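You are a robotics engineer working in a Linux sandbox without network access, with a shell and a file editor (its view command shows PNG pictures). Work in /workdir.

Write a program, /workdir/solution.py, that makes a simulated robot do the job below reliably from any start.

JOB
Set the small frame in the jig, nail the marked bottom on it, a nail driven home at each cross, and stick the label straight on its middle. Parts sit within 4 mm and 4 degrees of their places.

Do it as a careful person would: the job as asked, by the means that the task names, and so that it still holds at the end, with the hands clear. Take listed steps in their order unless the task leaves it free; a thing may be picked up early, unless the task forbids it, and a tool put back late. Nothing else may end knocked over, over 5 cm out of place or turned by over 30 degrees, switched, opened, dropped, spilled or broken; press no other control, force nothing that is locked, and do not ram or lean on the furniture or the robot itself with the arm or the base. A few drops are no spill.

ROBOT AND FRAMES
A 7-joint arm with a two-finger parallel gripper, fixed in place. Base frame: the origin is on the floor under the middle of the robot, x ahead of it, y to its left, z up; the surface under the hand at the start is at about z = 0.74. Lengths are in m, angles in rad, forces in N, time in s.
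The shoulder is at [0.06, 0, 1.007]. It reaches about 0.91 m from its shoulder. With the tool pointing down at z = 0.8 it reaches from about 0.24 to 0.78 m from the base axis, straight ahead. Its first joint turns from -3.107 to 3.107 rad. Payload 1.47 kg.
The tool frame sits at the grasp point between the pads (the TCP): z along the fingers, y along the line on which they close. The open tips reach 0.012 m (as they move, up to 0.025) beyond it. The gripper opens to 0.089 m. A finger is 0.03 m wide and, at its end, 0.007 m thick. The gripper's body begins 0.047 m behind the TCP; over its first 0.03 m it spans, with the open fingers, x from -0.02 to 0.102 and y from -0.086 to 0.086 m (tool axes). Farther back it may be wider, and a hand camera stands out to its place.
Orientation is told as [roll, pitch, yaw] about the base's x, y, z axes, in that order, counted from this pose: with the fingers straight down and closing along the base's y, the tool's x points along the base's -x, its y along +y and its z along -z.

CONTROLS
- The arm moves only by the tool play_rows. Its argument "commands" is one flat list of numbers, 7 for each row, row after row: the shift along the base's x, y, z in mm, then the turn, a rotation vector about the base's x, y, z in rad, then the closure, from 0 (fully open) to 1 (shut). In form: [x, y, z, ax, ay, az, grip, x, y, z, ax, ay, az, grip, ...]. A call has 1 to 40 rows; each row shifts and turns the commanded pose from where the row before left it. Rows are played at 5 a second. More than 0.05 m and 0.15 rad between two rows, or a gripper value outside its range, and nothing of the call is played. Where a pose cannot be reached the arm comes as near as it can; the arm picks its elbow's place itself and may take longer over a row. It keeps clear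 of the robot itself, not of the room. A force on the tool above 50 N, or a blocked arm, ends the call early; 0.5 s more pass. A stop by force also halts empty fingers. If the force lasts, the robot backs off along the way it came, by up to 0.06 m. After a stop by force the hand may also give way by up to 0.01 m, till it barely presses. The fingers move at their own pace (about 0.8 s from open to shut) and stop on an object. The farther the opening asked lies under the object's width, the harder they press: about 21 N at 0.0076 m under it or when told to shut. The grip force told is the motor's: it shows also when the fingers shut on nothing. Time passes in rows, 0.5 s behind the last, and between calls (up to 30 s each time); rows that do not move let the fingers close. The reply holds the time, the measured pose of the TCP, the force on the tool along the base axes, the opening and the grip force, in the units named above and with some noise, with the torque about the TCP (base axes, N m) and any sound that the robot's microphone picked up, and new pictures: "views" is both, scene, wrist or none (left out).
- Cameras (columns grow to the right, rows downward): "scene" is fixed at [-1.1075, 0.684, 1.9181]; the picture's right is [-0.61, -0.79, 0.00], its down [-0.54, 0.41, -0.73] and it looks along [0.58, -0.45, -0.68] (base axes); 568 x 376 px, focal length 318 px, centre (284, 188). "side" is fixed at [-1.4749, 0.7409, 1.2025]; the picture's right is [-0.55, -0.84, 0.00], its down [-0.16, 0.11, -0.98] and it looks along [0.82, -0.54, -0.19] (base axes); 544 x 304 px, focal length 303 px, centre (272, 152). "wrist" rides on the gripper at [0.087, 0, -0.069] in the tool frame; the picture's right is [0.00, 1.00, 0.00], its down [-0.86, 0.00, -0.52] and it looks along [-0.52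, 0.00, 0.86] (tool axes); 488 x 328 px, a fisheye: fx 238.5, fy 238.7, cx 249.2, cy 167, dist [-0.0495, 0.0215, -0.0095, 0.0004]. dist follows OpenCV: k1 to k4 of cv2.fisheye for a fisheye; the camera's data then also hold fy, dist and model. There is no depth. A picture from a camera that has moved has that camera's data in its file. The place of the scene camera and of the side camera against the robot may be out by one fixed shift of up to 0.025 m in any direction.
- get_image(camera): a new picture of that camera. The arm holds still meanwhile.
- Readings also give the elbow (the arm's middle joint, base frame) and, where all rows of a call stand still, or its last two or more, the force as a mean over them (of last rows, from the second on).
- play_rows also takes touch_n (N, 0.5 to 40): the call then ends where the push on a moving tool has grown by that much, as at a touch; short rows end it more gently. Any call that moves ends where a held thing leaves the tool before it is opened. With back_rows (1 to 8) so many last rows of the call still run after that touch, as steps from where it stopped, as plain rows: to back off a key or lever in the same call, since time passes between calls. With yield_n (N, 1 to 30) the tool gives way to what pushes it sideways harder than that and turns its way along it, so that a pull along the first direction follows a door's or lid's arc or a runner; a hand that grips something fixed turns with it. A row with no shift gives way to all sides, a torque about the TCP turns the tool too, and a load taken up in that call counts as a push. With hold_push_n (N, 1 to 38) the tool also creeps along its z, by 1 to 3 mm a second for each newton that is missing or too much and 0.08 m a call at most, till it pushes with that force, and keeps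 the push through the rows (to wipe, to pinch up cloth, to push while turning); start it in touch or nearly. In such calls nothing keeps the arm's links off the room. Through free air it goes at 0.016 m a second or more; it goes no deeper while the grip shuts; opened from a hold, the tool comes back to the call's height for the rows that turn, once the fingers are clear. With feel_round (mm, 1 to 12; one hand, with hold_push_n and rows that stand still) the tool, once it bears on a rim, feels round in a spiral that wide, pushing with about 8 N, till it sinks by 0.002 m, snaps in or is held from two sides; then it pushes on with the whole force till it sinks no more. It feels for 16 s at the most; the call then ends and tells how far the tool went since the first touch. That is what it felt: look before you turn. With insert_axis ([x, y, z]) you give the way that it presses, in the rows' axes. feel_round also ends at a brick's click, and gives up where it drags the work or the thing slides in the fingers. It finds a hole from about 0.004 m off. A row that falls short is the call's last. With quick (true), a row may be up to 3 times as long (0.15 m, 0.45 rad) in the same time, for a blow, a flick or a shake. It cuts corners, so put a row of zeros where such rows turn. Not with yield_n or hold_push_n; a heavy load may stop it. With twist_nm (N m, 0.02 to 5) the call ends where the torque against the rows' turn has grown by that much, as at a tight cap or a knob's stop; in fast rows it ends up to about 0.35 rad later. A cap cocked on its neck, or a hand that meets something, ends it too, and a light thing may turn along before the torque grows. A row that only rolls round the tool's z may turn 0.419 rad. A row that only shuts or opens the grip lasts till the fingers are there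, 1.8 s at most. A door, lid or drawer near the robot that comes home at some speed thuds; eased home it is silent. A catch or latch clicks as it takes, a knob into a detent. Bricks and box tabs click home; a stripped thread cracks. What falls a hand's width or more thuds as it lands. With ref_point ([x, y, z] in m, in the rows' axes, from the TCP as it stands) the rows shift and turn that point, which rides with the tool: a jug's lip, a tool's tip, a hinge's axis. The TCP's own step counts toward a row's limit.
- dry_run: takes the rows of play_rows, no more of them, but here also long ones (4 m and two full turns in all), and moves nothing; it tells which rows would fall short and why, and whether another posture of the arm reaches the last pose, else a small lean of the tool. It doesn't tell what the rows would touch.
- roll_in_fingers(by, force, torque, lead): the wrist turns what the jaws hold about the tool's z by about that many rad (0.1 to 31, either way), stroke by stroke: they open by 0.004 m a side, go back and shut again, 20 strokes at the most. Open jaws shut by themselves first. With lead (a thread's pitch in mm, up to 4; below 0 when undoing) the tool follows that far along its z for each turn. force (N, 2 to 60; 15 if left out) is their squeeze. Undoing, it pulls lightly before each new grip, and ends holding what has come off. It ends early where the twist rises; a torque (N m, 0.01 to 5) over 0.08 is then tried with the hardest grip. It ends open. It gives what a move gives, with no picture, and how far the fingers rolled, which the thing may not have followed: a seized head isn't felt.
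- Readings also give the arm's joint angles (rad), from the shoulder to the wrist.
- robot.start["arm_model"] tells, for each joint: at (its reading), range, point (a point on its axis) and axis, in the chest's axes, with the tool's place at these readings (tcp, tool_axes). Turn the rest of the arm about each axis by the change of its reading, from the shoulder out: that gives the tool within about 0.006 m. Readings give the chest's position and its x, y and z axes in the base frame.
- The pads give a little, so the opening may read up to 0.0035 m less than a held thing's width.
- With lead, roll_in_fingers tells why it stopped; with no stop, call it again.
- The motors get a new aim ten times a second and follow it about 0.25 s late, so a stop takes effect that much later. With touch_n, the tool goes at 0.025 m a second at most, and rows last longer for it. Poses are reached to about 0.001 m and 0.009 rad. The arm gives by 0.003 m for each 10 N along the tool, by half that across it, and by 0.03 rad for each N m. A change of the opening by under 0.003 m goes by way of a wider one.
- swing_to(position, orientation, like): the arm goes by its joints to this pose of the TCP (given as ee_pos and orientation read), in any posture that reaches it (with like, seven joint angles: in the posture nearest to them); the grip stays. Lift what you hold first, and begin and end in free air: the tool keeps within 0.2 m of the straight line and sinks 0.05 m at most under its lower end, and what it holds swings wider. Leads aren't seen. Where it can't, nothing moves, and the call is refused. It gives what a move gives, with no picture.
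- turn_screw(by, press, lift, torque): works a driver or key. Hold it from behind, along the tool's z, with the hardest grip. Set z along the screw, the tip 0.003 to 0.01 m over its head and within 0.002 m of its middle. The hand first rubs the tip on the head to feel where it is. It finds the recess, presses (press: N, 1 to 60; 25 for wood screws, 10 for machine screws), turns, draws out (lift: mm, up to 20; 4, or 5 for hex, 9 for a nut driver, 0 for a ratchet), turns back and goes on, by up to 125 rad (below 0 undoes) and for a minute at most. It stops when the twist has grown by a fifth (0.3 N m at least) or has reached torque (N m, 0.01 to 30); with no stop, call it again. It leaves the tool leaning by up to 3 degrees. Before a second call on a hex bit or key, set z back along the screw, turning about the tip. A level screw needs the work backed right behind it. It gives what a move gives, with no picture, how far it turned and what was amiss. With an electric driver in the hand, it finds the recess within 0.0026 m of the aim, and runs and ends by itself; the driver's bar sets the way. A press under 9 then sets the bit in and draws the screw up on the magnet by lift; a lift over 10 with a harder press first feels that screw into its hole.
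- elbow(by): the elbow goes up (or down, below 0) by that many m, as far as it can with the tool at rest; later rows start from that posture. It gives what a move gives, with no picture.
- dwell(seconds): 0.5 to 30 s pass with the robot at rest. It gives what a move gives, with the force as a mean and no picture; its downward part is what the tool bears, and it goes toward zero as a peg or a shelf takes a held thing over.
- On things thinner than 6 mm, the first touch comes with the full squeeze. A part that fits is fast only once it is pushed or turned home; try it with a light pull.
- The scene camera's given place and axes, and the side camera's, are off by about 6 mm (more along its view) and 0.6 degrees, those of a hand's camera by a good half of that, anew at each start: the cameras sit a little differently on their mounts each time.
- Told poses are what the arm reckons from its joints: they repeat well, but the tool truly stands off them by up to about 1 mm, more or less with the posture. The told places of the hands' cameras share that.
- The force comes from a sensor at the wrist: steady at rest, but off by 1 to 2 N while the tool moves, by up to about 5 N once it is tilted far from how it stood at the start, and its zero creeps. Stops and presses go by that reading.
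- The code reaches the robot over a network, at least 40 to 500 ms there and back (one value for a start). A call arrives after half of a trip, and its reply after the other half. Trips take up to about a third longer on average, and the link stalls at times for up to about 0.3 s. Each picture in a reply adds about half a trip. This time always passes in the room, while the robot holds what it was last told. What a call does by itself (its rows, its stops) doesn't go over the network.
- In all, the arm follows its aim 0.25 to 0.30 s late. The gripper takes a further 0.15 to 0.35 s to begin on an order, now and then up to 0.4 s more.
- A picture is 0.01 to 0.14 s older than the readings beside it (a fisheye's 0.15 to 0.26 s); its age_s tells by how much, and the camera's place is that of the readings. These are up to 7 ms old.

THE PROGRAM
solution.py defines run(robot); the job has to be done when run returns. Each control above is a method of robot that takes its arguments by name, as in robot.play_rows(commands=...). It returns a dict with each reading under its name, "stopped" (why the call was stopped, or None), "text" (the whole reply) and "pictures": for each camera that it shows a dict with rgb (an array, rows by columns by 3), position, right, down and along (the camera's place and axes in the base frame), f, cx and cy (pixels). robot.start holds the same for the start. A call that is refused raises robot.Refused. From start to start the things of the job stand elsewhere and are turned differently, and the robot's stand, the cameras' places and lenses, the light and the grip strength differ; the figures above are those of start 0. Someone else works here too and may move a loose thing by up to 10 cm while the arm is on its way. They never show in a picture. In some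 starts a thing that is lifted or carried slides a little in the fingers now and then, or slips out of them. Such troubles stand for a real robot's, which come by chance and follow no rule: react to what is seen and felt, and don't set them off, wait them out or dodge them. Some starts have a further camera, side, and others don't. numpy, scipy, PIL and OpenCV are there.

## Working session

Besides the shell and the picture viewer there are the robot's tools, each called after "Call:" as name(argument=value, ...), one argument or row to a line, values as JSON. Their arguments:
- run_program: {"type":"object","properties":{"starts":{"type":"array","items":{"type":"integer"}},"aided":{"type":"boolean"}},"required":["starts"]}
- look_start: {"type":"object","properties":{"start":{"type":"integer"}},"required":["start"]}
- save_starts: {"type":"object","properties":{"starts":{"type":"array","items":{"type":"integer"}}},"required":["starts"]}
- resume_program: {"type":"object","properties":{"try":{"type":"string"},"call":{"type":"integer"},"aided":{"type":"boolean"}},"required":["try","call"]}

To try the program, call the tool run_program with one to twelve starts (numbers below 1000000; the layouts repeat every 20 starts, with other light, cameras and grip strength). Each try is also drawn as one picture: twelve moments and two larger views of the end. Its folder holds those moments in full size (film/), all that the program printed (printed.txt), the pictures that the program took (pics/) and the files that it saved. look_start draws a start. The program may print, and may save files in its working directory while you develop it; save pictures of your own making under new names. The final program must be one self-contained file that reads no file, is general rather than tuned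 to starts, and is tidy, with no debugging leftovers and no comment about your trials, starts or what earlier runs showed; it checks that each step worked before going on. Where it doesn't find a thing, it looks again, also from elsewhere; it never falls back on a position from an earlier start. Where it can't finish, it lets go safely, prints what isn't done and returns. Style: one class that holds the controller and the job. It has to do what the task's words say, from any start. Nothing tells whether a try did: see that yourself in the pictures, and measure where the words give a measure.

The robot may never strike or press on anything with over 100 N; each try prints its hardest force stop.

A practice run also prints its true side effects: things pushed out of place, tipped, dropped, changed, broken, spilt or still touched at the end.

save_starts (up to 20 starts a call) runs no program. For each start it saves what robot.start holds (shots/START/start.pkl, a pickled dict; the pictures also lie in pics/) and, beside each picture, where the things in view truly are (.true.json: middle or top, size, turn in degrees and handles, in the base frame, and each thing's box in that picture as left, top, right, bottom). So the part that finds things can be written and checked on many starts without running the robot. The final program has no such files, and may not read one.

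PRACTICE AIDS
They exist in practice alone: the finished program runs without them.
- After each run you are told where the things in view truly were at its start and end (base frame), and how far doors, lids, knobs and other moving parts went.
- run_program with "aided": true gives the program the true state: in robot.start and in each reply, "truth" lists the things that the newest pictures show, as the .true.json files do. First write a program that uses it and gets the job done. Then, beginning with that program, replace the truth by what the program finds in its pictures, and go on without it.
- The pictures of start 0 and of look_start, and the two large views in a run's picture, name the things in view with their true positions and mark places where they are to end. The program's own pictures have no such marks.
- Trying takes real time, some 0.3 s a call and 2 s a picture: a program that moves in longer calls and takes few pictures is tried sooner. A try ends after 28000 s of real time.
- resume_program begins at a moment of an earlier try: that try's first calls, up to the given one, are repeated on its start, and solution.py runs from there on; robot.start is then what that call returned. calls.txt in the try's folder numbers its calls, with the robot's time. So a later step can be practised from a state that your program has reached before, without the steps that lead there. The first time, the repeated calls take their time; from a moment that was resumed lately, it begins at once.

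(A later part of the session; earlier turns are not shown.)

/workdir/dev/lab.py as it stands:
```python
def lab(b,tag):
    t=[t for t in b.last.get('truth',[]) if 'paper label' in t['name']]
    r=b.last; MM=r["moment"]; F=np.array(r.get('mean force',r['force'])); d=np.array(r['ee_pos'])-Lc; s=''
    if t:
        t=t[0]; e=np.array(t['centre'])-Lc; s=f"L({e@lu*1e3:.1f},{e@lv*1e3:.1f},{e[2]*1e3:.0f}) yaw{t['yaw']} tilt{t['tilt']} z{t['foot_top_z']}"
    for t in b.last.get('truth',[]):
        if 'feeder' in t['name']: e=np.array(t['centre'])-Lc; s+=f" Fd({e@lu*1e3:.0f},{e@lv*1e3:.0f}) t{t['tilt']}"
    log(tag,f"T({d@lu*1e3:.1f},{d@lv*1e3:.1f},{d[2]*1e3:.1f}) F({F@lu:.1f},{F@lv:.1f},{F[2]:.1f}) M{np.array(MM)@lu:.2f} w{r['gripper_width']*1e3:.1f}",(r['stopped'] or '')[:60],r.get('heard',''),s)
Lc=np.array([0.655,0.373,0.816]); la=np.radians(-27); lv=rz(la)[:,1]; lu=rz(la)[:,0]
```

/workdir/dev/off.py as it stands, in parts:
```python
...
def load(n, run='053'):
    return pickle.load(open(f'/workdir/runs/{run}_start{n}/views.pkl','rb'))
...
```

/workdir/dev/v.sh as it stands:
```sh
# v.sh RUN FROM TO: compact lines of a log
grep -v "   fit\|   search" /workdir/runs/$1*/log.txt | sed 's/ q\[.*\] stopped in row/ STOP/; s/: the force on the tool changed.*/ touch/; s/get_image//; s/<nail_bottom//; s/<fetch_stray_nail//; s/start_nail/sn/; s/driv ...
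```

```bash
cd /workdir; grep RES runs/086_start260/log.txt; bash dev/v.sh 086 330 520 130
```

```text
RES   test 0.3 -3.5 2.7 clear 2.1
RES start_nail 44 calls t279 -> ok w12.1 g0 (-80.8,56.4,813.0) t4 [0.8, 0.827] hand[-16.4  -1.1  46.8]
RES drive_home 64 calls t365 -> True w0.0 g16 None
RES   test 0.1 -1.4 2.1 clear 1.8
RES start_nail 38 calls t428 -> None w12.1 g0 None
RES   test 0.2 -1.8 2.5 clear 2.5
RES start_nail 43 calls t497 -> ok w12.1 g0 (1.9,57.0,813.0) t3 [0.8, 0.827] hand[-17.6   0.1  46.6]
RES drive_home 62 calls t581 -> True w0.0 g17 None
RES   test -0.0 -3.2 3.1 clear 2.4
RES start_nail 44 calls t650 -> ok w12.1 g0 (71.9,60.4,805.0) t90 [0.803, 0.807] hand[-30.9  -4.5  50.8]
RES drive_home 7 calls t660 -> False w0.0 g16 None
RES   test -0.0 -2.2 1.7 clear 2.1
RES start_nail 47 calls t732 -> ok w12.1 g0 (82.5,56.9,814.0) t3 [0.801, 0.827] hand[-18.1  -0.7  45.6]
RES TROUBLE a nail does not go home
330 sn t644 T(85.7,58.9,833.8) F(-2.4,0.0,-0.0) w3.1 g16
331 sn t646 T(87.1,58.0,833.7) F(-0.1,0.3,1.1) w3.1 g17
332 sn t647 T(85.6,58.1,832.7) F(-0.1,0.2,1.2) w12.1 g0
333 sn t648 T(86.0,58.2,832.7) F(-0.6,0.1,0.2) w12.1 g0
334 sn t649 T(86.5,57.4,862.7) F(-0.4,0.2,-0.6) w12.1 g0
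335 nail_bottom t650 T(86.6,57.5,862.7) F(-0.5,0.2,-0.6) w12.1 g0 n(71.9,60.4,805.0)t90z0.803
RES sn 44 calls t650 -> ok w12.1 g0 (71.9,60.4,805.0) t90 [0.803, 0.807] hand[-30.9  -4.5  50.8]
336 dh t652 T(84.2,58.1,860.9) F(-0.7,0.1,-0.3) w12.1 g0 n(71.9,60.4,805.0)t90z0.803
337 dh t653 T(84.2,58.1,860.9) F(-0.5,0.2,-0.3) w0.0 g16 n(71.9,60.4,805.0)t90z0.803
338 dh t654 T(84.2,58.1,860.9) F(-0.4,0.2,-0.2) w0.0 g16 n(71.9,60.4,805.0)t90z0.803
339 dh t655 T(84.3,61.2,858.6) F(-0.5,0.3,-0.5) w0.0 g16 n(71.9,60.4,805.0)t90z0.803
340 touch<dh t658 T(84.4,61.2,846.7) F(-0.4,0.1,-0.3) w0.0 g16 n(71.9,60.4,805.0)t90z0.803
341 touch<dh t660 T(84.4,61.3,846.9) F(-0.5,0.3,-0.4) w0.0 g16 n(71.9,60.4,805.0)t90z0.803
342 nail_bottom t660 T(84.4,61.3,846.9) F(-0.5,0.4,-0.4) w0.0 g16
RES dh 7 calls t660 -> False w0.0 g16 None
343 take_nail t662 T(84.4,61.3,846.8) F(-0.5,0.4,-0.4) w12.1 g0
344 take_nail t662 T(84.4,61.3,846.8) F(-0.5,0.3,-0.4) w12.1 g0
345 take_nail t665 T(248.3,-44.8,842.0) F(-0.4,0.4,-0.6) w12.1 g0
346 still_lies<take_nail   | frame(1.8,0.4,775.0) y-0 t0 | bottom(2.5,1.1,801.0) y-0 t0 | label(320.2,148.4,816.0) y18 t0
347 take_nail t666 T(248.2,-45.6,802.3) F(-0.6,0.4,-0.5) w12.1 g0
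348 take_nail t668 T(248.2,-45.6,802.3) F(-0.5,0.2,-0.4) w3.1 g17
349 take_nail t669 T(248.2,-45.6,802.3) F(-0.5,0.2,-0.3) w3.1 g17
350 take_nail t670 T(247.9,-44.7,817.3) F(-0.8,0.1,-0.5) w3.1 g17
351 sn t672 T(84.9,55.1,855.6) F(-0.6,0.2,-0.5) w3.1 g17
352 sn t674 T(84.9,55.2,855.7) F(-0.6,0.2,-0.5) w3.1 g17
353 touch<sn t677 T(84.8,55.3,845.4) F(-0.4,0.1,-0.1) w3.1 g17 STOP 12 touch
354 touch<sn t678 T(84.8,55.3,845.4) F(-0.6,0.2,-0.1) w3.1 g17
355 sn t679 T(84.7,55.5,845.4) F(-0.4,0.1,1.5) w3.1 g17
356 sn t680 T(84.9,55.2,845.2) F(-0.9,0.9,3.7) w3.1 g17
357 sn t681 T(84.9,55.4,845.2) F(-1.2,0.4,5.3) w3.1 g17
358 sn t682 T(84.9,56.4,845.1) F(-1.0,0.4,6.9) w3.1 g17
359 sn t683 T(85.1,57.0,845.0) F(-1.0,0.6,7.1) w3.1 g17
360 sn t685 T(85.1,57.1,844.3) F(-0.3,-0.3,7.6) w3.1 g17
361 sn t686 T(85.1,57.8,844.0) F(-0.8,-2.6,8.9) w3.1 g17
362 sn t687 T(85.1,58.1,844.1) F(-0.8,-2.4,8.8) w3.1 g17
363 sn t688 T(84.5,57.8,843.0) F(-0.6,-2.1,8.4) w3.1 g17
364 sn t689 T(84.5,57.8,842.6) F(-0.7,-1.8,8.4) w3.1 g17
365 sn t690 T(84.6,57.9,842.6) F(-0.7,-1.6,8.4) w3.1 g17
366 sn t692 T(85.1,58.0,842.5) F(-1.0,-1.5,8.7) w3.1 g17
367 sn t693 T(85.0,58.3,841.5) F(-0.6,-3.4,9.3) w3.1 g17
368 sn t694 T(85.1,58.1,841.5) F(-0.7,-2.2,9.2) w3.1 g17
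369 sn t695 T(85.0,58.2,841.2) F(-0.7,-2.3,10.1) w3.1 g17
370 sn t696 T(85.0,58.2,841.2) F(-0.7,-2.2,10.2) w3.1 g17
371 sn t698 T(85.4,58.2,840.9) F(-1.0,-2.3,10.3) w3.1 g17
372 sn t699 T(85.6,58.2,839.6) F(-0.6,-2.6,10.5) w3.1 g17
373 sn t700 T(85.6,58.2,839.5) F(-0.7,-2.5,10.3) w3.1 g17
374 sn t701 T(85.5,58.1,839.4) F(-0.7,-2.4,10.0) w3.1 g17
375 sn t702 T(85.5,58.3,839.0) F(0.4,-3.3,10.5) w3.1 g17
376 sn t703 T(84.9,58.1,837.0) F(0.2,-2.8,9.9) w3.1 g17
377 sn t705 T(84.9,58.1,836.9) F(0.2,-2.7,9.7) w3.1 g16
378 sn t706 T(85.0,58.1,836.8) F(-0.3,-2.9,10.6) w3.1 g17
379 sn t707 T(85.0,58.1,836.6) F(-0.3,-2.7,10.4) w3.1 g17
380 sn t708 T(84.9,58.0,836.4) F(-0.2,-3.3,11.1) w3.1 g17
381 sn t709 T(85.0,57.9,836.3) F(-0.3,-2.9,10.4) w3.1 g16
382 sn t710 T(85.0,58.1,835.7) F(-0.3,-3.4,11.4) w3.1 g17
383 sn t712 T(84.9,58.0,835.5) F(-0.4,-3.3,11.2) w3.1 g17
384 sn t713 T(84.7,57.8,834.8) F(-0.4,-3.6,11.4) w3.1 g17
385 sn t714 T(84.9,57.5,834.3) F(-1.2,-1.6,10.7) w3.1 g17
386 sn t720 T(85.0,57.6,833.5) F(-1.2,-1.3,10.2) w3.1 g17
387 sn t721 T(85.0,57.9,833.4) F(-0.7,-2.3,6.9) w3.1 g17
388 sn t722 T(84.9,57.8,833.5) F(-1.2,-0.2,2.3) w3.1 g17
389 sn t724 T(85.0,57.9,833.4) F(-1.1,-2.1,3.0) w3.1 g17
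390 sn t725 T(85.0,57.9,833.5) F(-1.7,-1.9,1.3) w3.1 g17
391 sn t726 T(85.0,57.9,833.5) F(-1.7,-2.0,1.2) w3.1 g17
RES   test -0.0 -2.2 1.7 clear 2.1
392 sn t727 T(85.1,57.8,833.5) F(-2.2,-0.7,2.0) w3.1 g17
393 sn t728 T(85.1,57.8,833.5) F(-2.8,-0.4,2.1) w3.1 g16
394 sn t729 T(86.6,57.7,832.8) F(-1.3,0.1,1.2) w12.1 g0
395 sn t730 T(86.1,57.8,832.8) F(-0.3,0.0,0.2) w12.1 g0
396 sn t732 T(86.1,57.4,863.0) F(-0.5,-0.2,-0.7) w12.1 g0
397 nail_bottom t732 T(86.3,57.5,862.9) F(-0.7,0.2,-0.7) w12.1 g0 n(71.2,61.1,805.0)t90z0.803 n(82.5,56.9,814.0)t3z0.801
RES sn 47 calls t732 -> ok w12.1 g0 (82.5,56.9,814.0) t3 [0.801, 0.827] hand[-18.1  -0.7  45.6]
398 dh t734 T(82.6,57.8,860.6) F(-0.7,0.2,-0.6) w12.1 g0 n(71.2,61.1,805.0)t90z0.803 n(82.5,56.9,814.0)t3z0.801
399 dh t736 T(82.6,57.8,860.6) F(-0.5,0.2,-0.6) w0.0 g16 n(71.2,61.1,805.0)t90z0.803 n(82.5,56.9,814.0)t3z0.801
400 dh t736 T(82.6,57.8,860.6) F(-0.5,0.3,-0.5) w0.0 g17 n(71.2,61.1,805.0)t90z0.803 n(82.5,56.9,814.0)t3z0.801
401 dh t738 T(82.5,60.9,858.7) F(-0.5,0.4,-0.6) w0.0 g16 n(71.2,61.1,805.0)t90z0.803 n(82.5,56.9,814.0)t3z0.801
402 touch<dh t740 T(82.5,61.2,851.8) F(-0.7,-0.1,0.7) w0.0 g16 STOP 11 touch
403 touch<dh t741 T(82.5,61.2,851.9) F(-0.4,-0.1,0.2) w0.0 g16 n(71.2,61.1,805.0)t90z0.803 n(82.5,56.9,814.0)t4z0.801
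404 dh t742 T(82.5,60.5,851.7) F(-0.5,1.1,1.3) w0.0 g16 n(71.2,61.1,805.0)t90z0.803 n(82.5,56.9,814.0)t2z0.801
405 dh t744 T(82.4,61.1,851.3) F(-0.2,0.3,6.4) w0.0 g17 n(71.2,61.1,805.0)t90z0.803 n(82.5,56.9,814.0)t4z0.8
406 dh t745 T(82.5,61.1,851.1) F(-0.8,0.5,9.1) w0.0 g16 n(71.2,61.1,805.0)t90z0.803 n(82.5,56.9,813.0)t4z0.8
407 dh t747 T(82.5,60.7,850.8) F(-0.5,1.5,13.4) w0.0 g16 n(71.2,61.1,805.0)t90z0.803 n(82.5,56.9,813.0)t3z0.8
408 dh t748 T(82.5,61.5,850.1) F(-0.3,0.7,18.3) w0.0 g16 n(71.2,61.1,805.0)t90z0.803 n(82.5,56.9,813.0)t6z0.8
409 dh t750 T(82.3,61.2,848.5) F(-0.1,0.4,22.4) w0.0 g16 n(71.2,61.1,805.0)t90z0.803 n(82.5,56.9,811.0)t6z0.798
410 dh t752 T(82.3,61.4,848.1) F(0.2,0.5,28.0) w0.0 g16 n(71.2,61.1,805.0)t90z0.802 n(82.5,56.9,811.0)t7z0.798
411 dh t753 T(82.5,61.3,845.2) F(-0.6,0.3,31.8) w0.0 g17 n(71.2,61.1,805.0)t90z0.803 n(82.5,56.9,808.0)t8z0.795
412 dh t755 T(82.5,61.0,843.3) F(-0.4,0.4,35.2) w0.0 g16 n(71.2,61.1,805.0)t90z0.803 n(82.5,56.9,806.0)t8z0.793
413 dh t756 T(82.5,60.7,841.7) F(-0.1,0.1,38.2) w0.0 g16 n(71.2,61.1,805.0)t90z0.803 n(82.5,56.9,805.0)t8z0.792
414 dh t757 T(82.5,60.7,841.1) F(0.0,-0.2,39.6) w0.0 g16 n(71.2,61.1,805.0)t91z0.802 n(82.5,56.9,804.0)t8z0.791
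415 dh t758 T(82.5,60.7,840.8) F(-0.1,-0.0,39.1) w0.0 g16 n(71.2,61.1,805.0)t91z0.802 n(82.5,56.9,804.0)t8z0.791
416 dh t760 T(82.6,60.7,840.4) F(-0.9,-0.3,40.0) w0.0 g16 n(71.2,61.1,805.0)t90z0.803 n(82.5,56.9,803.0)t9z0.79
417 dh t761 T(82.5,60.5,840.1) F(-0.2,0.9,39.7) w0.0 g16 n(71.2,61.1,805.0)t91z0.803 n(83.2,56.2,803.0)t8z0.79
418 dh t762 T(82.4,60.5,839.9) F(-0.8,0.1,39.8) w0.0 g17 n(71.2,61.1,805.0)t91z0.802 n(83.2,56.2,803.0)t8z0.789
419 dh t763 T(82.3,60.3,839.6) F(-0.1,0.9,39.8) w0.0 g16 n(71.2,61.1,805.0)t91z0.803 n(83.2,56.2,802.0)t8z0.789
420 dh t764 T(82.3,60.3,839.1) F(-0.9,0.1,40.1) w0.0 g16 n(71.2,61.1,805.0)t91z0.803 n(83.2,56.2,802.0)t8z0.789
421 dh t766 T(82.3,60.1,838.8) F(-0.1,1.0,40.0) w0.0 g16 n(71.2,61.1,805.0)t91z0.803 n(82.5,55.4,802.0)t8z0.788
422 dh t767 T(82.5,60.5,838.1) F(-0.8,-0.1,40.2) w0.0 g16 n(71.2,61.1,805.0)t91z0.803 n(82.5,55.4,801.0)t8z0.788
423 dh t768 T(82.4,60.3,837.7) F(-0.0,0.7,40.1) w0.0 g16 n(71.2,61.1,805.0)t90z0.803 n(82.5,55.4,801.0)t8z0.788
424 dh t769 T(82.4,60.3,837.6) F(-0.7,-0.1,40.3) w0.0 g16 n(71.2,61.1,805.0)t91z0.803 n(82.5,55.4,800.0)t8z0.787
425 dh t770 T(82.3,60.2,837.2) F(-0.8,-0.1,40.0) w0.0 g16 n(71.2,61.1,805.0)t91z0.803 n(82.5,55.4,800.0)t8z0.787
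426 dh t771 T(82.5,59.8,836.9) F(-0.2,1.4,38.7) w0.0 g16 n(71.2,61.1,805.0)t90z0.803 n(82.5,55.4,800.0)t7z0.787
427 dh t772 T(82.5,59.8,836.4) F(-0.9,0.6,40.0) w0.0 g17 n(71.2,61.1,805.0)t90z0.803 n(82.5,55.4,799.0)t7z0.786
428 dh t774 T(82.6,59.5,836.1) F(-1.1,1.1,39.6) w0.0 g16 n(71.2,61.1,805.0)t90z0.803 n(82.5,55.4,799.0)t7z0.786
429 dh t775 T(82.5,59.6,835.7) F(0.1,0.2,40.4) w0.0 g16 n(71.2,61.1,805.0)t90z0.803 n(82.5,55.4,799.0)t7z0.785
430 dh t776 T(82.6,59.5,835.3) F(0.0,0.9,40.1) w0.0 g16 n(71.2,61.1,805.0)t90z0.803 n(82.5,55.4,798.0)t7z0.785
431 dh t777 T(82.7,59.7,834.9) F(-1.0,0.0,40.5) w0.0 g16 n(71.2,61.1,805.0)t91z0.803 n(82.5,55.4,798.0)t8z0.785
432 dh t778 T(82.5,59.7,834.6) F(-1.0,0.1,40.0) w0.0 g16 n(71.2,61.1,805.0)t91z0.803 n(82.5,55.4,797.0)t8z0.784
433 dh t780 T(82.5,59.3,834.3) F(-0.3,1.4,39.0) w0.0 g16 n(71.2,61.1,805.0)t90z0.803 n(82.5,55.4,797.0)t7z0.784
434 dh t781 T(82.5,59.7,833.8) F(-0.1,0.1,40.3) w0.0 g16 n(71.2,61.1,805.0)t91z0.803 n(82.5,55.4,797.0)t7z0.783
435 dh t782 T(82.5,59.5,833.4) F(-0.2,0.1,40.0) w0.0 g16 n(71.2,61.1,805.0)t90z0.803 n(82.5,55.4,796.0)t7z0.783
436 dh t783 T(82.5,59.1,833.0) F(-1.0,0.8,40.3) w0.0 g16 n(71.2,61.1,805.0)t90z0.803 n(82.5,55.4,796.0)t7z0.783
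437 dh t784 T(82.5,59.1,832.6) F(-0.9,0.9,39.8) w0.0 g16 n(71.2,61.1,805.0)t90z0.803 n(82.5,55.4,796.0)t7z0.782
438 dh t786 T(82.5,59.2,832.3) F(-0.1,0.3,39.4) w0.0 g16 n(71.2,61.1,805.0)t90z0.803 n(82.5,55.4,795.0)t7z0.782
439 dh t787 T(82.5,59.3,831.9) F(-0.8,-0.5,41.0) w0.0 g16 n(71.2,61.1,805.0)t91z0.803 n(82.5,55.4,795.0)t7z0.782
440 dh t788 T(82.5,58.7,831.7) F(-0.2,1.2,39.2) w0.0 g16 n(71.2,61.1,805.0)t90z0.803 n(83.2,54.7,794.0)t6z0.781
441 dh t789 T(82.5,58.8,831.3) F(-1.0,0.6,39.4) w0.0 g17 n(71.2,61.1,805.0)t90z0.803 n(83.2,54.7,794.0)t7z0.781
442 dh t790 T(82.6,59.1,830.6) F(0.0,-0.4,41.1) w0.0 g17 n(71.2,61.1,805.0)t89z0.803 n(82.5,55.4,794.0)t7z0.78
443 dh t791 T(82.7,58.7,830.4) F(-1.0,1.2,39.4) w0.0 g16 n(71.2,61.1,805.0)t88z0.802 n(83.2,54.7,793.0)t6z0.78
444 dh t792 T(82.7,58.8,830.2) F(0.0,0.2,39.8) w0.0 g17 n(71.2,61.1,805.0)t88z0.802 n(82.5,55.4,793.0)t6z0.78
445 dh t794 T(82.7,58.7,830.1) F(-0.8,0.7,40.7) w0.0 g16 n(71.2,61.1,805.0)t88z0.802 n(83.2,54.7,793.0)t6z0.78
446 dh t795 T(82.5,59.0,830.3) F(-0.8,0.6,40.5) w0.0 g15 n(71.2,61.1,805.0)t88z0.802 n(83.2,54.7,793.0)t6z0.78
447 dh t796 T(82.5,59.2,830.2) F(0.1,-0.1,40.0) w0.0 g14 n(71.2,61.1,805.0)t88z0.802 n(82.5,55.4,793.0)t6z0.78
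448 dh t798 T(82.5,58.9,830.4) F(-0.8,4.3,26.3) w0.0 g16 n(71.2,59.7,805.0)t87z0.802 n(83.2,54.7,793.0)t4z0.78
449 dh t800 T(82.4,59.1,830.7) F(-0.7,2.7,14.4) w0.0 g16 n(71.2,59.7,805.0)t87z0.802 n(83.2,54.7,793.0)t4z0.78
450 dh t803 T(82.4,58.7,831.1) F(-1.1,1.2,3.9) w0.0 g17 n(71.2,59.7,805.0)t86z0.802 n(82.5,54.0,793.0)t4z0.78
451 dh t804 T(83.1,57.8,859.3) F(-0.4,0.4,-0.4) w0.0 g17 n(71.2,59.7,805.0)t87z0.802
452 dh t805 T(81.2,54.1,858.3) F(-0.6,0.2,-0.5) w0.0 g17 n(71.2,59.7,805.0)t87z0.802
453 touch<dh t809 T(81.6,54.5,831.5) F(-0.4,-0.1,0.3) w0.0 g16 STOP 17 touch
454 touch<dh t810 T(81.7,54.6,831.5) F(-0.5,-0.0,0.2) w0.0 g14 n(70.5,59.0,805.0)t90z0.802 n(82.5,54.0,794.0)t4z0.78
455 dh t811 T(81.6,54.4,831.4) F(-0.4,0.3,2.4) w0.0 g14 n(70.5,59.0,805.0)t90z0.802 n(82.5,54.0,794.0)t4z0.78
456 dh t812 T(81.6,54.4,831.3) F(-0.0,-1.1,5.5) w0.0 g14 n(70.5,59.0,805.0)t90z0.802 n(82.5,54.0,794.0)t5z0.78
457 dh t814 T(81.6,54.2,831.2) F(-0.8,-0.1,9.9) w0.0 g14 n(70.5,59.0,805.0)t90z0.802 n(82.5,54.0,794.0)t5z0.78
458 dh t815 T(81.7,54.2,831.1) F(-0.8,-0.1,13.8) w0.0 g14 n(70.5,59.0,805.0)t90z0.802 n(82.5,54.0,793.0)t5z0.78
459 dh t816 T(81.4,54.5,831.0) F(-0.2,-2.3,20.7) w0.0 g14 n(71.2,59.7,805.0)t90z0.802 n(83.2,54.7,793.0)t5z0.78
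460 dh t818 T(81.4,54.3,831.0) F(0.1,-1.7,23.9) w0.0 g14 n(71.2,59.7,805.0)t90z0.802 n(83.2,54.7,793.0)t5z0.78
461 dh t819 T(81.4,54.0,830.8) F(0.3,-0.9,28.0) w0.0 g14 n(71.2,59.7,805.0)t89z0.802 n(83.2,54.7,793.0)t5z0.78
462 dh t821 T(81.5,54.1,830.7) F(-0.2,-1.9,35.7) w0.0 g14 n(71.2,59.7,805.0)t89z0.802 n(83.2,54.7,793.0)t5z0.78
463 dh t822 T(81.5,54.2,830.6) F(0.2,-2.6,39.7) w0.0 g14 n(71.2,59.7,805.0)t89z0.802 n(82.5,55.4,793.0)t5z0.78
464 dh t824 T(81.5,54.0,830.6) F(-0.6,-1.3,40.3) w0.0 g14 n(71.2,59.7,805.0)t89z0.802 n(82.5,55.4,793.0)t5z0.78
465 dh t825 T(81.4,53.8,830.6) F(-0.0,0.5,39.7) w0.0 g14 n(71.2,59.7,805.0)t89z0.802 n(83.2,54.7,793.0)t4z0.78
466 dh t827 T(81.5,53.8,830.8) F(-1.1,4.2,26.1) w0.0 g14 n(71.2,59.7,805.0)t89z0.802 n(83.2,54.7,793.0)t4z0.78
467 dh t829 T(81.4,54.0,831.1) F(-0.9,4.2,13.8) w0.0 g14 n(70.5,59.0,805.0)t89z0.802 n(83.2,54.7,793.0)t4z0.78
468 dh t831 T(81.6,53.1,831.5) F(-0.3,1.0,4.5) w0.0 g16 n(71.2,58.3,805.0)t89z0.802 n(82.5,54.0,793.0)t4z0.78
469 dh t832 T(81.8,51.5,858.0) F(-0.5,0.2,-0.6) w0.0 g16 n(70.5,59.0,805.0)t89z0.802
470 dh t833 T(81.0,60.5,857.1) F(-0.3,0.2,-0.5) w0.0 g16 n(70.5,59.0,805.0)t89z0.802
471 dh t834 T(82.3,60.3,859.5) F(-0.5,0.2,-0.6) w0.0 g17 n(70.5,59.0,805.0)t89z0.802
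472 touch<dh t838 T(82.1,60.4,831.7) F(-0.6,0.5,0.1) w0.0 g16 STOP 16 touch
473 touch<dh t839 T(82.1,60.4,831.7) F(-0.6,0.6,-0.1) w0.0 g17 n(70.5,59.0,805.0)t89z0.802 n(82.5,54.0,794.0)t5z0.78
474 dh t840 T(82.2,60.3,831.5) F(-0.6,1.6,1.9) w0.0 g17 n(71.2,58.3,805.0)t89z0.802 n(82.5,54.0,794.0)t4z0.78
475 dh t842 T(82.2,60.3,831.2) F(-1.3,0.6,4.9) w0.0 g16 n(71.2,58.3,805.0)t89z0.802 n(82.5,54.0,794.0)t5z0.78
476 dh t844 T(82.5,60.4,830.5) F(-0.0,-1.5,10.7) w0.0 g17 n(70.5,59.0,805.0)t89z0.802 n(82.5,54.0,794.0)t5z0.78
477 dh t845 T(82.6,60.5,830.3) F(-0.5,-1.7,14.1) w0.0 g16 n(71.2,59.7,805.0)t89z0.802 n(82.5,54.0,793.0)t5z0.78
478 dh t846 T(82.6,60.3,830.2) F(-0.3,-0.7,18.7) w0.0 g17 n(70.5,59.0,805.0)t89z0.802 n(82.5,54.0,793.0)t5z0.78
479 dh t848 T(82.6,60.2,830.1) F(-0.0,-0.1,23.3) w0.0 g17 n(70.5,59.0,805.0)t89z0.802 n(82.5,54.0,793.0)t5z0.78
480 dh t850 T(82.3,60.3,829.9) F(0.6,-1.1,29.4) w0.0 g16 n(71.2,59.7,805.0)t89z0.802 n(82.5,54.0,793.0)t6z0.78
481 dh t851 T(82.3,60.6,829.8) F(-0.0,-2.0,34.8) w0.0 g16 n(71.2,59.7,804.0)t89z0.802 n(83.2,54.7,793.0)t6z0.78
482 dh t853 T(82.4,60.4,829.7) F(0.2,-0.7,39.8) w0.0 g16 n(71.2,59.7,804.0)t89z0.802 n(83.2,54.7,793.0)t6z0.78
483 dh t854 T(82.4,60.4,829.7) F(0.2,-0.7,39.7) w0.0 g16 n(71.2,59.7,804.0)t89z0.802 n(83.2,54.7,793.0)t6z0.78
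484 dh t855 T(82.4,60.1,829.7) F(-0.6,0.2,40.6) w0.0 g16 n(71.2,59.7,804.0)t89z0.802 n(83.2,54.7,793.0)t6z0.78
485 dh t857 T(82.3,60.0,829.9) F(-0.8,2.8,27.2) w0.0 g16 n(71.2,59.7,804.0)t89z0.802 n(82.5,54.0,793.0)t5z0.78
486 dh t859 T(82.3,60.3,830.3) F(-1.9,3.7,14.7) w0.0 g16 n(70.5,59.0,805.0)t89z0.802 n(82.5,54.0,793.0)t4z0.78
487 dh t862 T(82.2,60.3,830.8) F(-1.5,1.3,4.2) w0.0 g16 n(71.2,58.3,805.0)t87z0.802 n(82.5,54.0,793.0)t4z0.78
488 dh t862 T(83.0,58.3,857.6) F(-0.6,0.1,-0.6) w0.0 g16 n(71.2,58.3,805.0)t88z0.802
489 dh t864 T(83.2,55.6,857.7) F(-0.6,0.2,-0.6) w0.0 g16 n(71.2,58.3,805.0)t88z0.802
490 dh t865 T(82.2,54.1,858.6) F(-0.5,0.1,-0.5) w0.0 g16 n(71.2,58.3,805.0)t88z0.802
491 touch<dh t869 T(81.7,54.4,831.3) F(-0.6,-0.1,-0.1) w0.0 g16 STOP 17 touch
492 touch<dh t870 T(81.7,54.5,831.3) F(-0.5,0.2,-0.3) w0.0 g14 n(71.2,58.3,805.0)t86z0.802 n(82.5,54.0,793.0)t5z0.78
493 dh t871 T(81.7,54.6,831.2) F(-0.4,1.3,2.1) w0.0 g14 n(71.2,58.3,805.0)t86z0.802 n(82.5,54.0,793.0)t5z0.78
494 dh t872 T(81.6,54.7,831.0) F(-0.0,-1.6,6.9) w0.0 g14 n(70.5,59.0,805.0)t86z0.802 n(82.5,54.0,793.0)t5z0.78
495 dh t874 T(81.7,54.5,830.9) F(0.1,0.5,8.5) w0.0 g14 n(70.5,59.0,805.0)t86z0.802 n(82.5,54.0,793.0)t5z0.78
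496 dh t875 T(81.7,54.3,830.8) F(-0.6,-0.9,15.1) w0.0 g14 n(70.5,59.0,805.0)t86z0.801 n(82.5,54.0,793.0)t5z0.78
497 dh t877 T(81.7,54.3,830.8) F(-0.4,-1.5,19.3) w0.0 g14 n(70.5,59.0,805.0)t86z0.802 n(82.5,54.0,793.0)t5z0.78
498 dh t878 T(81.7,54.2,830.7) F(-0.0,-1.6,24.1) w0.0 g15 n(70.5,59.0,805.0)t86z0.802 n(82.5,54.0,793.0)t5z0.78
499 dh t880 T(81.7,54.0,830.6) F(0.1,-0.6,28.1) w0.0 g15 n(70.5,59.0,805.0)t86z0.802 n(82.5,54.0,793.0)t4z0.78
500 dh t881 T(81.7,54.0,830.4) F(-0.1,-1.8,35.8) w0.0 g14 n(70.5,59.0,805.0)t86z0.802 n(82.5,54.0,793.0)t5z0.78
501 dh t883 T(81.7,54.2,830.3) F(0.2,-2.3,39.8) w0.0 g14 n(71.2,59.7,805.0)t87z0.802 n(83.2,54.7,793.0)t5z0.78
502 dh t884 T(81.7,54.1,830.2) F(-0.0,-0.8,39.3) w0.0 g14 n(70.5,59.0,805.0)t86z0.802 n(82.5,54.0,793.0)t5z0.78
503 dh t885 T(81.7,53.8,830.2) F(-0.0,0.2,40.1) w0.0 g14 n(70.5,59.0,805.0)t86z0.802 n(82.5,54.0,793.0)t4z0.78
504 dh t886 T(81.7,53.8,830.1) F(-0.1,0.6,39.9) w0.0 g14 n(70.5,59.0,805.0)t87z0.802 n(82.5,54.0,793.0)t4z0.779
505 dh t888 T(81.7,54.1,830.1) F(-0.5,-0.8,41.3) w0.0 g14 n(70.5,59.0,805.0)t87z0.801 n(83.2,54.7,793.0)t5z0.779
506 dh t889 T(81.8,53.9,830.1) F(-1.0,0.8,39.9) w0.0 g14 n(70.5,59.0,805.0)t86z0.801 n(82.5,54.0,793.0)t4z0.779
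507 dh t891 T(81.7,54.0,830.4) F(-1.1,4.4,26.3) w0.0 g14 n(70.5,59.0,805.0)t86z0.802 n(82.5,54.0,793.0)t4z0.78
508 dh t893 T(81.7,54.3,830.7) F(-0.7,2.8,15.0) w0.0 g14 n(70.5,59.0,805.0)t86z0.802 n(82.5,54.0,793.0)t4z0.78
509 dh t895 T(81.9,53.7,830.6) F(-0.5,2.2,3.2) w0.0 g16 n(70.5,59.0,805.0)t85z0.801 n(82.5,54.0,793.0)t4z0.78
510 dh t896 T(82.0,52.4,857.7) F(-0.4,0.8,-0.3) w0.0 g16 n(70.5,59.0,805.0)t86z0.802
RES TROUBLE a nail does not go home
511  t900 T(15.6,-52.6,871.4) F(-0.3,0.7,-0.7) w0.0 g16
512    | frame(1.8,0.4,775.0) y-0 t0 | bottom(1.8,0.4,801.0) y-0 t0 | nail(70.5,59.0,805.0) y-103 t86 | nail(-8.7,22.3,805.0) y48 
```

```bash
cd /workdir; grep -l -i "blocked" runs/*/log.txt runs/*/printed.txt runs/*/calls.txt 2>/dev/null | head -20; grep -i -h "blocked" runs/08[3-6]*/log.txt | cut -c1-260 | head; for d in runs/0[4-8]*; do echo "$(basename $d) $(stat -c %y $d/solution.py | cut -c12-19) $(stat -c %y $d/calls.txt | cut -c12-19) $(wc -l < $d/calls.txt) $(tail -1 $d/calls.txt | cut -c1-40)"; done | tail -32
```

```text
runs/071_start260/log.txt
runs/084_start260/log.txt
71 bear<drive_home t296 T(-81.5,48.8,832.9) F(-0.3,0.9,40.2) w0.0 g17 q[ 1.06  0.65  0.15  1.55 -0.13  0.89  2.05] stopped in row 3: the arm was blocked (hand on something outside); the commanded pose is now the measured one n(-82.2,57.8,803.0)t7z0.79
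064_start12 18:42:23 00:00:00 117 117 206.0 s get_image
064_start2 18:42:01 00:00:00 111 111 180.1 s get_image
064_start3 18:42:03 00:00:00 114 114 210.4 s get_image
064_start4 18:42:21 00:00:00 110 110 203.2 s get_image
064_start5 18:42:25 00:00:00 113 113 219.1 s get_image
064_start6 18:42:25 00:00:00 113 113 190.4 s get_image
064_start7 18:42:02 00:00:00 112 112 221.9 s get_image
065_start260 18:50:02 00:00:00 187 187 252.2 s play_rows
066_start260 18:56:30 00:00:00 196 196 255.4 s play_rows
067_start260 19:03:26 00:00:00 271 271 383.8 s play_rows
068_start260 19:12:12 00:00:00 269 269 356.0 s play_rows
069_start260 19:20:40 00:00:00 235 235 312.8 s play_rows
070_start11 19:28:28 00:00:00 152 152 261.2 s play_rows
070_start12 19:28:29 00:00:00 128 128 220.8 s play_rows
070_start260 19:28:30 00:00:00 121 121 195.0 s play_rows
070_start5 19:28:29 00:00:00 123 123 236.0 s play_rows
071_start260 19:34:43 00:00:00 432 432 650.3 s play_rows
072_start260 19:49:34 00:00:00 148 148 237.6 s play_rows
073_start260 19:51:51 00:00:00 255 255 373.2 s play_rows
074_start260 19:56:39 00:00:00 194 194 299.1 s play_rows
075_start260 20:01:02 00:00:00 325 325 465.7 s play_rows
076_start260 20:08:44 00:00:00 301 301 433.3 s play_rows
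077_start260 20:16:08 00:00:00 309 309 447.3 s get_image
078_start260 20:22:17 00:00:00 303 303 437.5 s play_rows
079_start260 20:29:08 00:00:00 215 215 318.7 s get_image
080_start12 20:31:42 00:00:00 226 226 365.2 s get_image
081_start5 20:37:22 00:00:00 221 221 396.9 s get_image
082_start11 20:44:09 00:00:00 246 246 395.6 s get_image
083_start5 20:54:02 00:00:00 241 241 447.1 s play_rows
084_start260 21:01:53 00:00:00 841 841 1220.6 s get_image
085_start260 21:31:04 00:00:00 121 121 195.0 s play_rows
086_start260 21:31:39 00:00:00 633 633 900.5 s get_image
```

```bash
cd /workdir; cat dev/labtest2.py | head -120; grep -c . runs/084*/log.txt; grep -n -i -B8 -A3 "blocked" runs/084*/log.txt | cut -c1-200 | head -50
```

```text
Lc=np.array([0.323,0.493,0.804]); la=np.radians(-46.5); lv=rz(la)[:,1]; lu=rz(la)[:,0]
def run(robot):
    b=B(robot,None); b.brief=lambda *a:None; b.grip=1
    def rest(tag,n=4): b.play([[0,0,0,0,0,0,b.grip]]*n,views='wrist'); lab(b,f'{tag} t{b.last["time_s"]}')
    T=1.15; R=side(la+np.pi/2,T,-1); d=0.0105
    E=Lc+lv*0.030
    def pose(ph,up=0): return E-0.04*(lv*np.cos(ph)-Z*np.sin(ph))+Z*up-R[:,2]*(0.0232+d)
    b.go(pose(T,0.006),R,step=0.01); rest('above',10)
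    for ph in (1.15,0.9,0.6,0.3,0.1):
        b.go(pose(ph),R,step=0.003); rest(f'ph{ph}')
    b.go(pose(0,-0.004),R,step=0.001,touch_n=3); rest('touch',10)
    b.fingers(gw(0.006),3); rest('open6')
    b.fingers(gw(0.010),3); rest('open10')
    p=b.p.copy()
    for s in (0.004,0.008,0.012,0.02,0.04):
        b.go(p-R[:,2]*s,R,step=0.002); rest(f'back{s}')
    rest('wait',30)
760
73-63 bear<drive_home t283 T(-81.5,50.0,842.5) F(-0.1,-0.1,18.4) w0.0 g16 n(-82.2,59.2,813.0)t6z0.799
74-64 bear<drive_home t285 T(-82.0,49.9,840.7) F(0.2,-0.4,22.4) w0.0 g16 n(-82.2,59.2,811.0)t7z0.798
75-65 bear<drive_home t287 T(-82.0,50.0,840.3) F(-0.0,-1.0,29.0) w0.0 g17 n(-82.2,59.2,811.0)t8z0.798
76-66 bear<drive_home t288 T(-81.7,49.5,837.3) F(0.1,-1.2,32.2) w0.0 g16 n(-82.2,57.8,808.0)t8z0.795
77-67 bear<drive_home t290 T(-81.9,49.2,836.0) F(0.3,-0.9,35.7) w0.0 g16 n(-82.2,57.8,807.0)t8z0.793
78-68 bear<drive_home t291 T(-81.6,49.0,834.0) F(-0.4,-0.6,38.1) w0.0 g16 n(-82.2,57.8,805.0)t7z0.792
79-69 bear<drive_home t293 T(-81.7,48.8,833.0) F(-0.1,-0.6,40.3) w0.0 g16 n(-82.2,57.8,804.0)t7z0.791
80-70 bear<drive_home t294 T(-81.6,48.7,832.6) F(0.0,-0.8,40.7) w0.0 g16 n(-82.2,57.8,803.0)t7z0.79
81:71 bear<drive_home t296 T(-81.5,48.8,832.9) F(-0.3,0.9,40.2) w0.0 g17 q[ 1.06  0.65  0.15  1.55 -0.13  0.89  2.05] stopped in row 3: the arm was blocked (hand on something outside); the commanded p
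82-72 bear<drive_home t297 T(-81.6,48.8,832.9) F(0.3,-1.4,3.7) w0.0 g17 n(-82.2,57.8,803.0)t7z0.79
83-73 bear<drive_home t298 T(-81.6,48.8,832.5) F(0.5,-1.4,9.4) w0.0 g17 n(-82.2,57.8,803.0)t7z0.79
84-74 bear<drive_home t300 T(-81.5,48.6,832.2) F(1.4,-2.6,15.6) w0.0 g16 n(-82.2,57.8,803.0)t7z0.79
```

```bash
cd /workdir; cat dev/labtest.py; grep -n "def side" -A6 dev/base.py; grep -n "def lab" -A8 dev/base.py dev/lab.py | head -40; ls runs/050_start20 runs/05[1-3]*; python3 - <<'E'
import json,glob
for s in (0,3):
    for f in sorted(glob.glob(f'/workdir/shots/{s}/pics/*scene*.true.json')+glob.glob(f'/workdir/shots/{s}/*scene*.true.json')):
        d=json.load(open(f))
        for t in (d if isinstance(d,list) else d.get('things',d)):
            if any(k in t['name'] for k in ('label','feeder','leaflet','hammer','sheet')): print(s,t)
E
```

```text
def run(robot):
    b=B(robot,None); b.brief=lambda *a:None
    b.arm=Arm(pickle.load(open('/workdir/shots/0/start.pkl','rb')))
    H=Lc-lv*0.010-Z*0.0005
    def pose(T,d): 
        R=side(la+np.pi/2,T,-1); return H-R[:,2]*(0.0232+d),R
    def rest(tag,n=4): b.play([[0,0,0,0,0,0,b.grip]]*n,views='wrist'); lab(b,f'{tag} t{b.last["time_s"]}')
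    d=0.009
    tcp,R=pose(0.4,d)
    p=tcp-lv*0.04+Z*0.08
    q,e=b.arm.ik(p,R,[0.17,0.4,0.15,2.05,1.95,0.77,-0.91])
    b.go(b.p+Z*0.03); b.swing(p,R,q)
    b.grip=gw(0.02); b.go(tcp-lv*0.03,R,step=0.02)
    b.go(tcp,R,step=0.005); rest('in')
    b.fingers(1,4); rest('shut')
    for T in np.arange(0.55,1.2,0.15):
        b.go(*pose(T,d),step=0.005)
    rest('turned')
    for k in range(25):
        F=np.array(b.last['mean force'])
        if F@b.R[:,2]<6.5: d+=0.001
        b.go(*pose(T,d),step=0.005); rest(f'd{d*1e3:.1f}',8 if F@b.R[:,2]<6.5 else 25)
        if d>0.016: break
    b.go(*pose(T,0.09),step=0.01); rest('up')
    rest('up',20)
    R=side(a+np.pi/2,T,-1)
    b.go(Jg(0,-0.01,0.90)-R[:,2]*0.032,R,step=0.03); rest('over'); b.pic('p0'); b.pic('p1','scene')
87:def side(yaw,tilt,up=1):
88-    z=np.array([np.cos(yaw)*np.cos(tilt),np.sin(yaw)*np.cos(tilt),-np.sin(tilt)]); x=up*np.array([-np.sin(yaw),np.cos(yaw),0]); return np.array([x,np.cross(z,x),z]).T
89-def down(yaw):
90-    "yaw: direction of the tool's x (camera side)"
91-    return rz(yaw+np.pi)@R0
92-Z=np.array([0,0,1.])
93-a=np.radians(-45); u=rz(a)[:,0]; v=rz(a)[:,1]; O=np.array([0.154,0.748,0])
dev/lab.py:1:def lab(b,tag):
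dev/lab.py-2-    t=[t for t in b.last.get('truth',[]) if 'paper label' in t['name']]
dev/lab.py-3-    r=b.last; MM=r["moment"]; F=np.array(r.get('mean force',r['force'])); d=np.array(r['ee_pos'])-Lc; s=''
dev/lab.py-4-    if t:
dev/lab.py-5-        t=t[0]; e=np.array(t['centre'])-Lc; s=f"L({e@lu*1e3:.1f},{e@lv*1e3:.1f},{e[2]*1e3:.0f}) yaw{t['yaw']} tilt{t['tilt']} z{t['foot_top_z']}"
dev/lab.py-6-    for t in b.last.get('truth',[]):
dev/lab.py-7-        if 'feeder' in t['name']: e=np.array(t['centre'])-Lc; s+=f" Fd({e@lu*1e3:.0f},{e@lv*1e3:.0f}) t{t['tilt']}"
dev/lab.py-8-    log(tag,f"T({d@lu*1e3:.1f},{d@lv*1e3:.1f},{d[2]*1e3:.1f}) F({F@lu:.1f},{F@lv:.1f},{F[2]:.1f}) M{np.array(MM)@lu:.2f} w{r['gripper_width']*1e3:.1f}",(r['stopped'] or '')[:60],r.get('heard',''),s)
dev/lab.py-9-Lc=np.array([0.655,0.373,0.816]); la=np.radians(-27); lv=rz(la)[:,1]; lu=rz(la)[:,0]
runs/050_start20:
calls.txt
film
film.png
log.txt
p0.pkl
p1.pkl
pics
printed.txt
solution.py

runs/051_start20:
calls.txt
film
film.png
log.txt
pics
printed.txt
solution.py

runs/052_start1:
calls.txt
film
film.png
log.txt
pics
printed.txt
solution.py

runs/052_start2:
calls.txt
film
film.png
log.txt
pics
printed.txt
solution.py

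runs/052_start3:
calls.txt
film
film.png
log.txt
pics
printed.txt
solution.py

runs/053_start10:
calls.txt
film
film.png
log.txt
pics
printed.txt
solution.py
views.pkl

runs/053_start11:
calls.txt
film
film.png
log.txt
pics
printed.txt
solution.py
views.pkl

runs/053_start12:
calls.txt
film
film.png
log.txt
pics
printed.txt
solution.py
views.pkl

runs/053_start13:
calls.txt
film
film.png
log.txt
pics
printed.txt
solution.py
views.pkl

runs/053_start2:
calls.txt
film
film.png
log.txt
pics
printed.txt
solution.py
views.pkl

runs/053_start3:
calls.txt
film
film.png
log.txt
pics
printed.txt
solution.py
views.pkl

runs/053_start4:
calls.txt
film
film.png
log.txt
pics
printed.txt
solution.py
views.pkl

runs/053_start5:
calls.txt
film
film.png
log.txt
pics
printed.txt
solution.py
views.pkl

runs/053_start6:
calls.txt
film
film.png
log.txt
pics
printed.txt
solution.py
views.pkl

runs/053_start7:
calls.txt
film
film.png
log.txt
pics
printed.txt
solution.py
views.pkl

runs/053_start8:
calls.txt
film
film.png
log.txt
pics
printed.txt
solution.py
views.pkl

runs/053_start9:
calls.txt
film
film.png
log.txt
pics
printed.txt
solution.py
views.pkl
0 {'name': 'paper label', 'centre': [0.655, 0.373, 0.816], 'size': [0.07, 0.06, 0.0], 'yaw': -27.0, 'tilt': 0, 'foot_top_z': [0.815, 0.816], 'box': [134, 136, 146, 143]}
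0 {'name': 'peen hammer', 'centre': [0.436, 0.17, 0.788], 'size': [0.219, 0.023, 0.095], 'yaw': -45.0, 'tilt': 0, 'foot_top_z': [0.74, 0.836], 'box': [180, 137, 197, 166]}
0 {'name': 'label feeder', 'centre': [0.679, 0.42, 0.777], 'size': [0.12, 0.118, 0.075], 'yaw': -27.0, 'tilt': 0, 'foot_top_z': [0.74, 0.815], 'box': [119, 134, 144, 157]}
3 {'name': 'paper label', 'centre': [0.736, 0.224, 0.816], 'size': [0.07, 0.06, 0.0], 'yaw': -37.0, 'tilt': 0, 'foot_top_z': [0.815, 0.816], 'box': [500, 223, 521, 235]}
```

```bash
cd /workdir; cat runs/050_start20/solution.py | tail -45; cut -c1-200 runs/050_start20/printed.txt | head -70
```

```text
        if name in t['name'] and np.linalg.norm((np.array(t['centre'])-C)[:2])<0.02: return t
def ns(b,C):
    t=near(b,C)
    if t is None: return 'none'
    d=np.array(t['centre'])-C
    return f"n({d@u*1e3:.1f},{d@v*1e3:.1f}) tilt{t['tilt']} z{t['foot_top_z']}"
def st(b,C):
    r=b.last; d=np.array(r['ee_pos'])-C; F=np.array(r.get('mean force',r['force']))
    return f"T({d@u*1e3:.1f},{d@v*1e3:.1f},{d[2]*1e3:.1f}) F({F@u:.1f},{F@v:.1f},{F[2]:.1f}) w{r['gripper_width']*1e3:.1f} g{r['finger_force']} {(r['stopped'] or '')[:60]} {r.get('heard','')}"
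def lab(b,tag):
    t=[t for t in b.last.get('truth',[]) if 'paper label' in t['name']]
    r=b.last; MM=r["moment"]; F=np.array(r.get('mean force',r['force'])); d=np.array(r['ee_pos'])-Lc; s=''
    if t:
        t=t[0]; e=np.array(t['centre'])-Lc; s=f"L({e@lu*1e3:.1f},{e@lv*1e3:.1f},{e[2]*1e3:.0f}) yaw{t['yaw']} tilt{t['tilt']} z{t['foot_top_z']}"
    for t in b.last.get('truth',[]):
        if 'feeder' in t['name']: e=np.array(t['centre'])-Lc; s+=f" Fd({e@lu*1e3:.0f},{e@lv*1e3:.0f}) t{t['tilt']}"
    log(tag,f"T({d@lu*1e3:.1f},{d@lv*1e3:.1f},{d[2]*1e3:.1f}) F({F@lu:.1f},{F@lv:.1f},{F[2]:.1f}) M{np.array(MM)@lu:.2f} w{r['gripper_width']*1e3:.1f}",(r['stopped'] or '')[:60],r.get('heard',''),s)
Lc=np.array([0.655,0.373,0.816]); la=np.radians(-27); lv=rz(la)[:,1]; lu=rz(la)[:,0]
def run(robot):
    b=B(robot,None); b.brief=lambda *a:None
    b.arm=Arm(pickle.load(open('/workdir/shots/0/start.pkl','rb')))
    H=Lc-lv*0.010-Z*0.0005
    def pose(T,d): 
        R=side(la+np.pi/2,T,-1); return H-R[:,2]*(0.0232+d),R
    def rest(tag,n=4): b.play([[0,0,0,0,0,0,b.grip]]*n,views='wrist'); lab(b,f'{tag} t{b.last["time_s"]}')
    d=0.009
    tcp,R=pose(0.4,d)
    p=tcp-lv*0.04+Z*0.08
    q,e=b.arm.ik(p,R,[0.17,0.4,0.15,2.05,1.95,0.77,-0.91])
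    b.go(b.p+Z*0.03); b.swing(p,R,q)
    b.grip=gw(0.02); b.go(tcp-lv*0.03,R,step=0.02)
    b.go(tcp,R,step=0.005); rest('in')
    b.fingers(1,4); rest('shut')
    for T in np.arange(0.55,1.2,0.15):
        b.go(*pose(T,d),step=0.005)
    rest('turned')
    for k in range(25):
        F=np.array(b.last['mean force'])
        if F@b.R[:,2]<6.5: d+=0.001
        b.go(*pose(T,d),step=0.005); rest(f'd{d*1e3:.1f}',8 if F@b.R[:,2]<6.5 else 25)
        if d>0.016: break
    b.go(*pose(T,0.09),step=0.01); rest('up')
    rest('up',20)
    R=side(a+np.pi/2,T,-1)
    b.go(Jg(0,-0.01,0.90)-R[:,2]*0.032,R,step=0.03); rest('over'); b.pic('p0'); b.pic('p1','scene')
```

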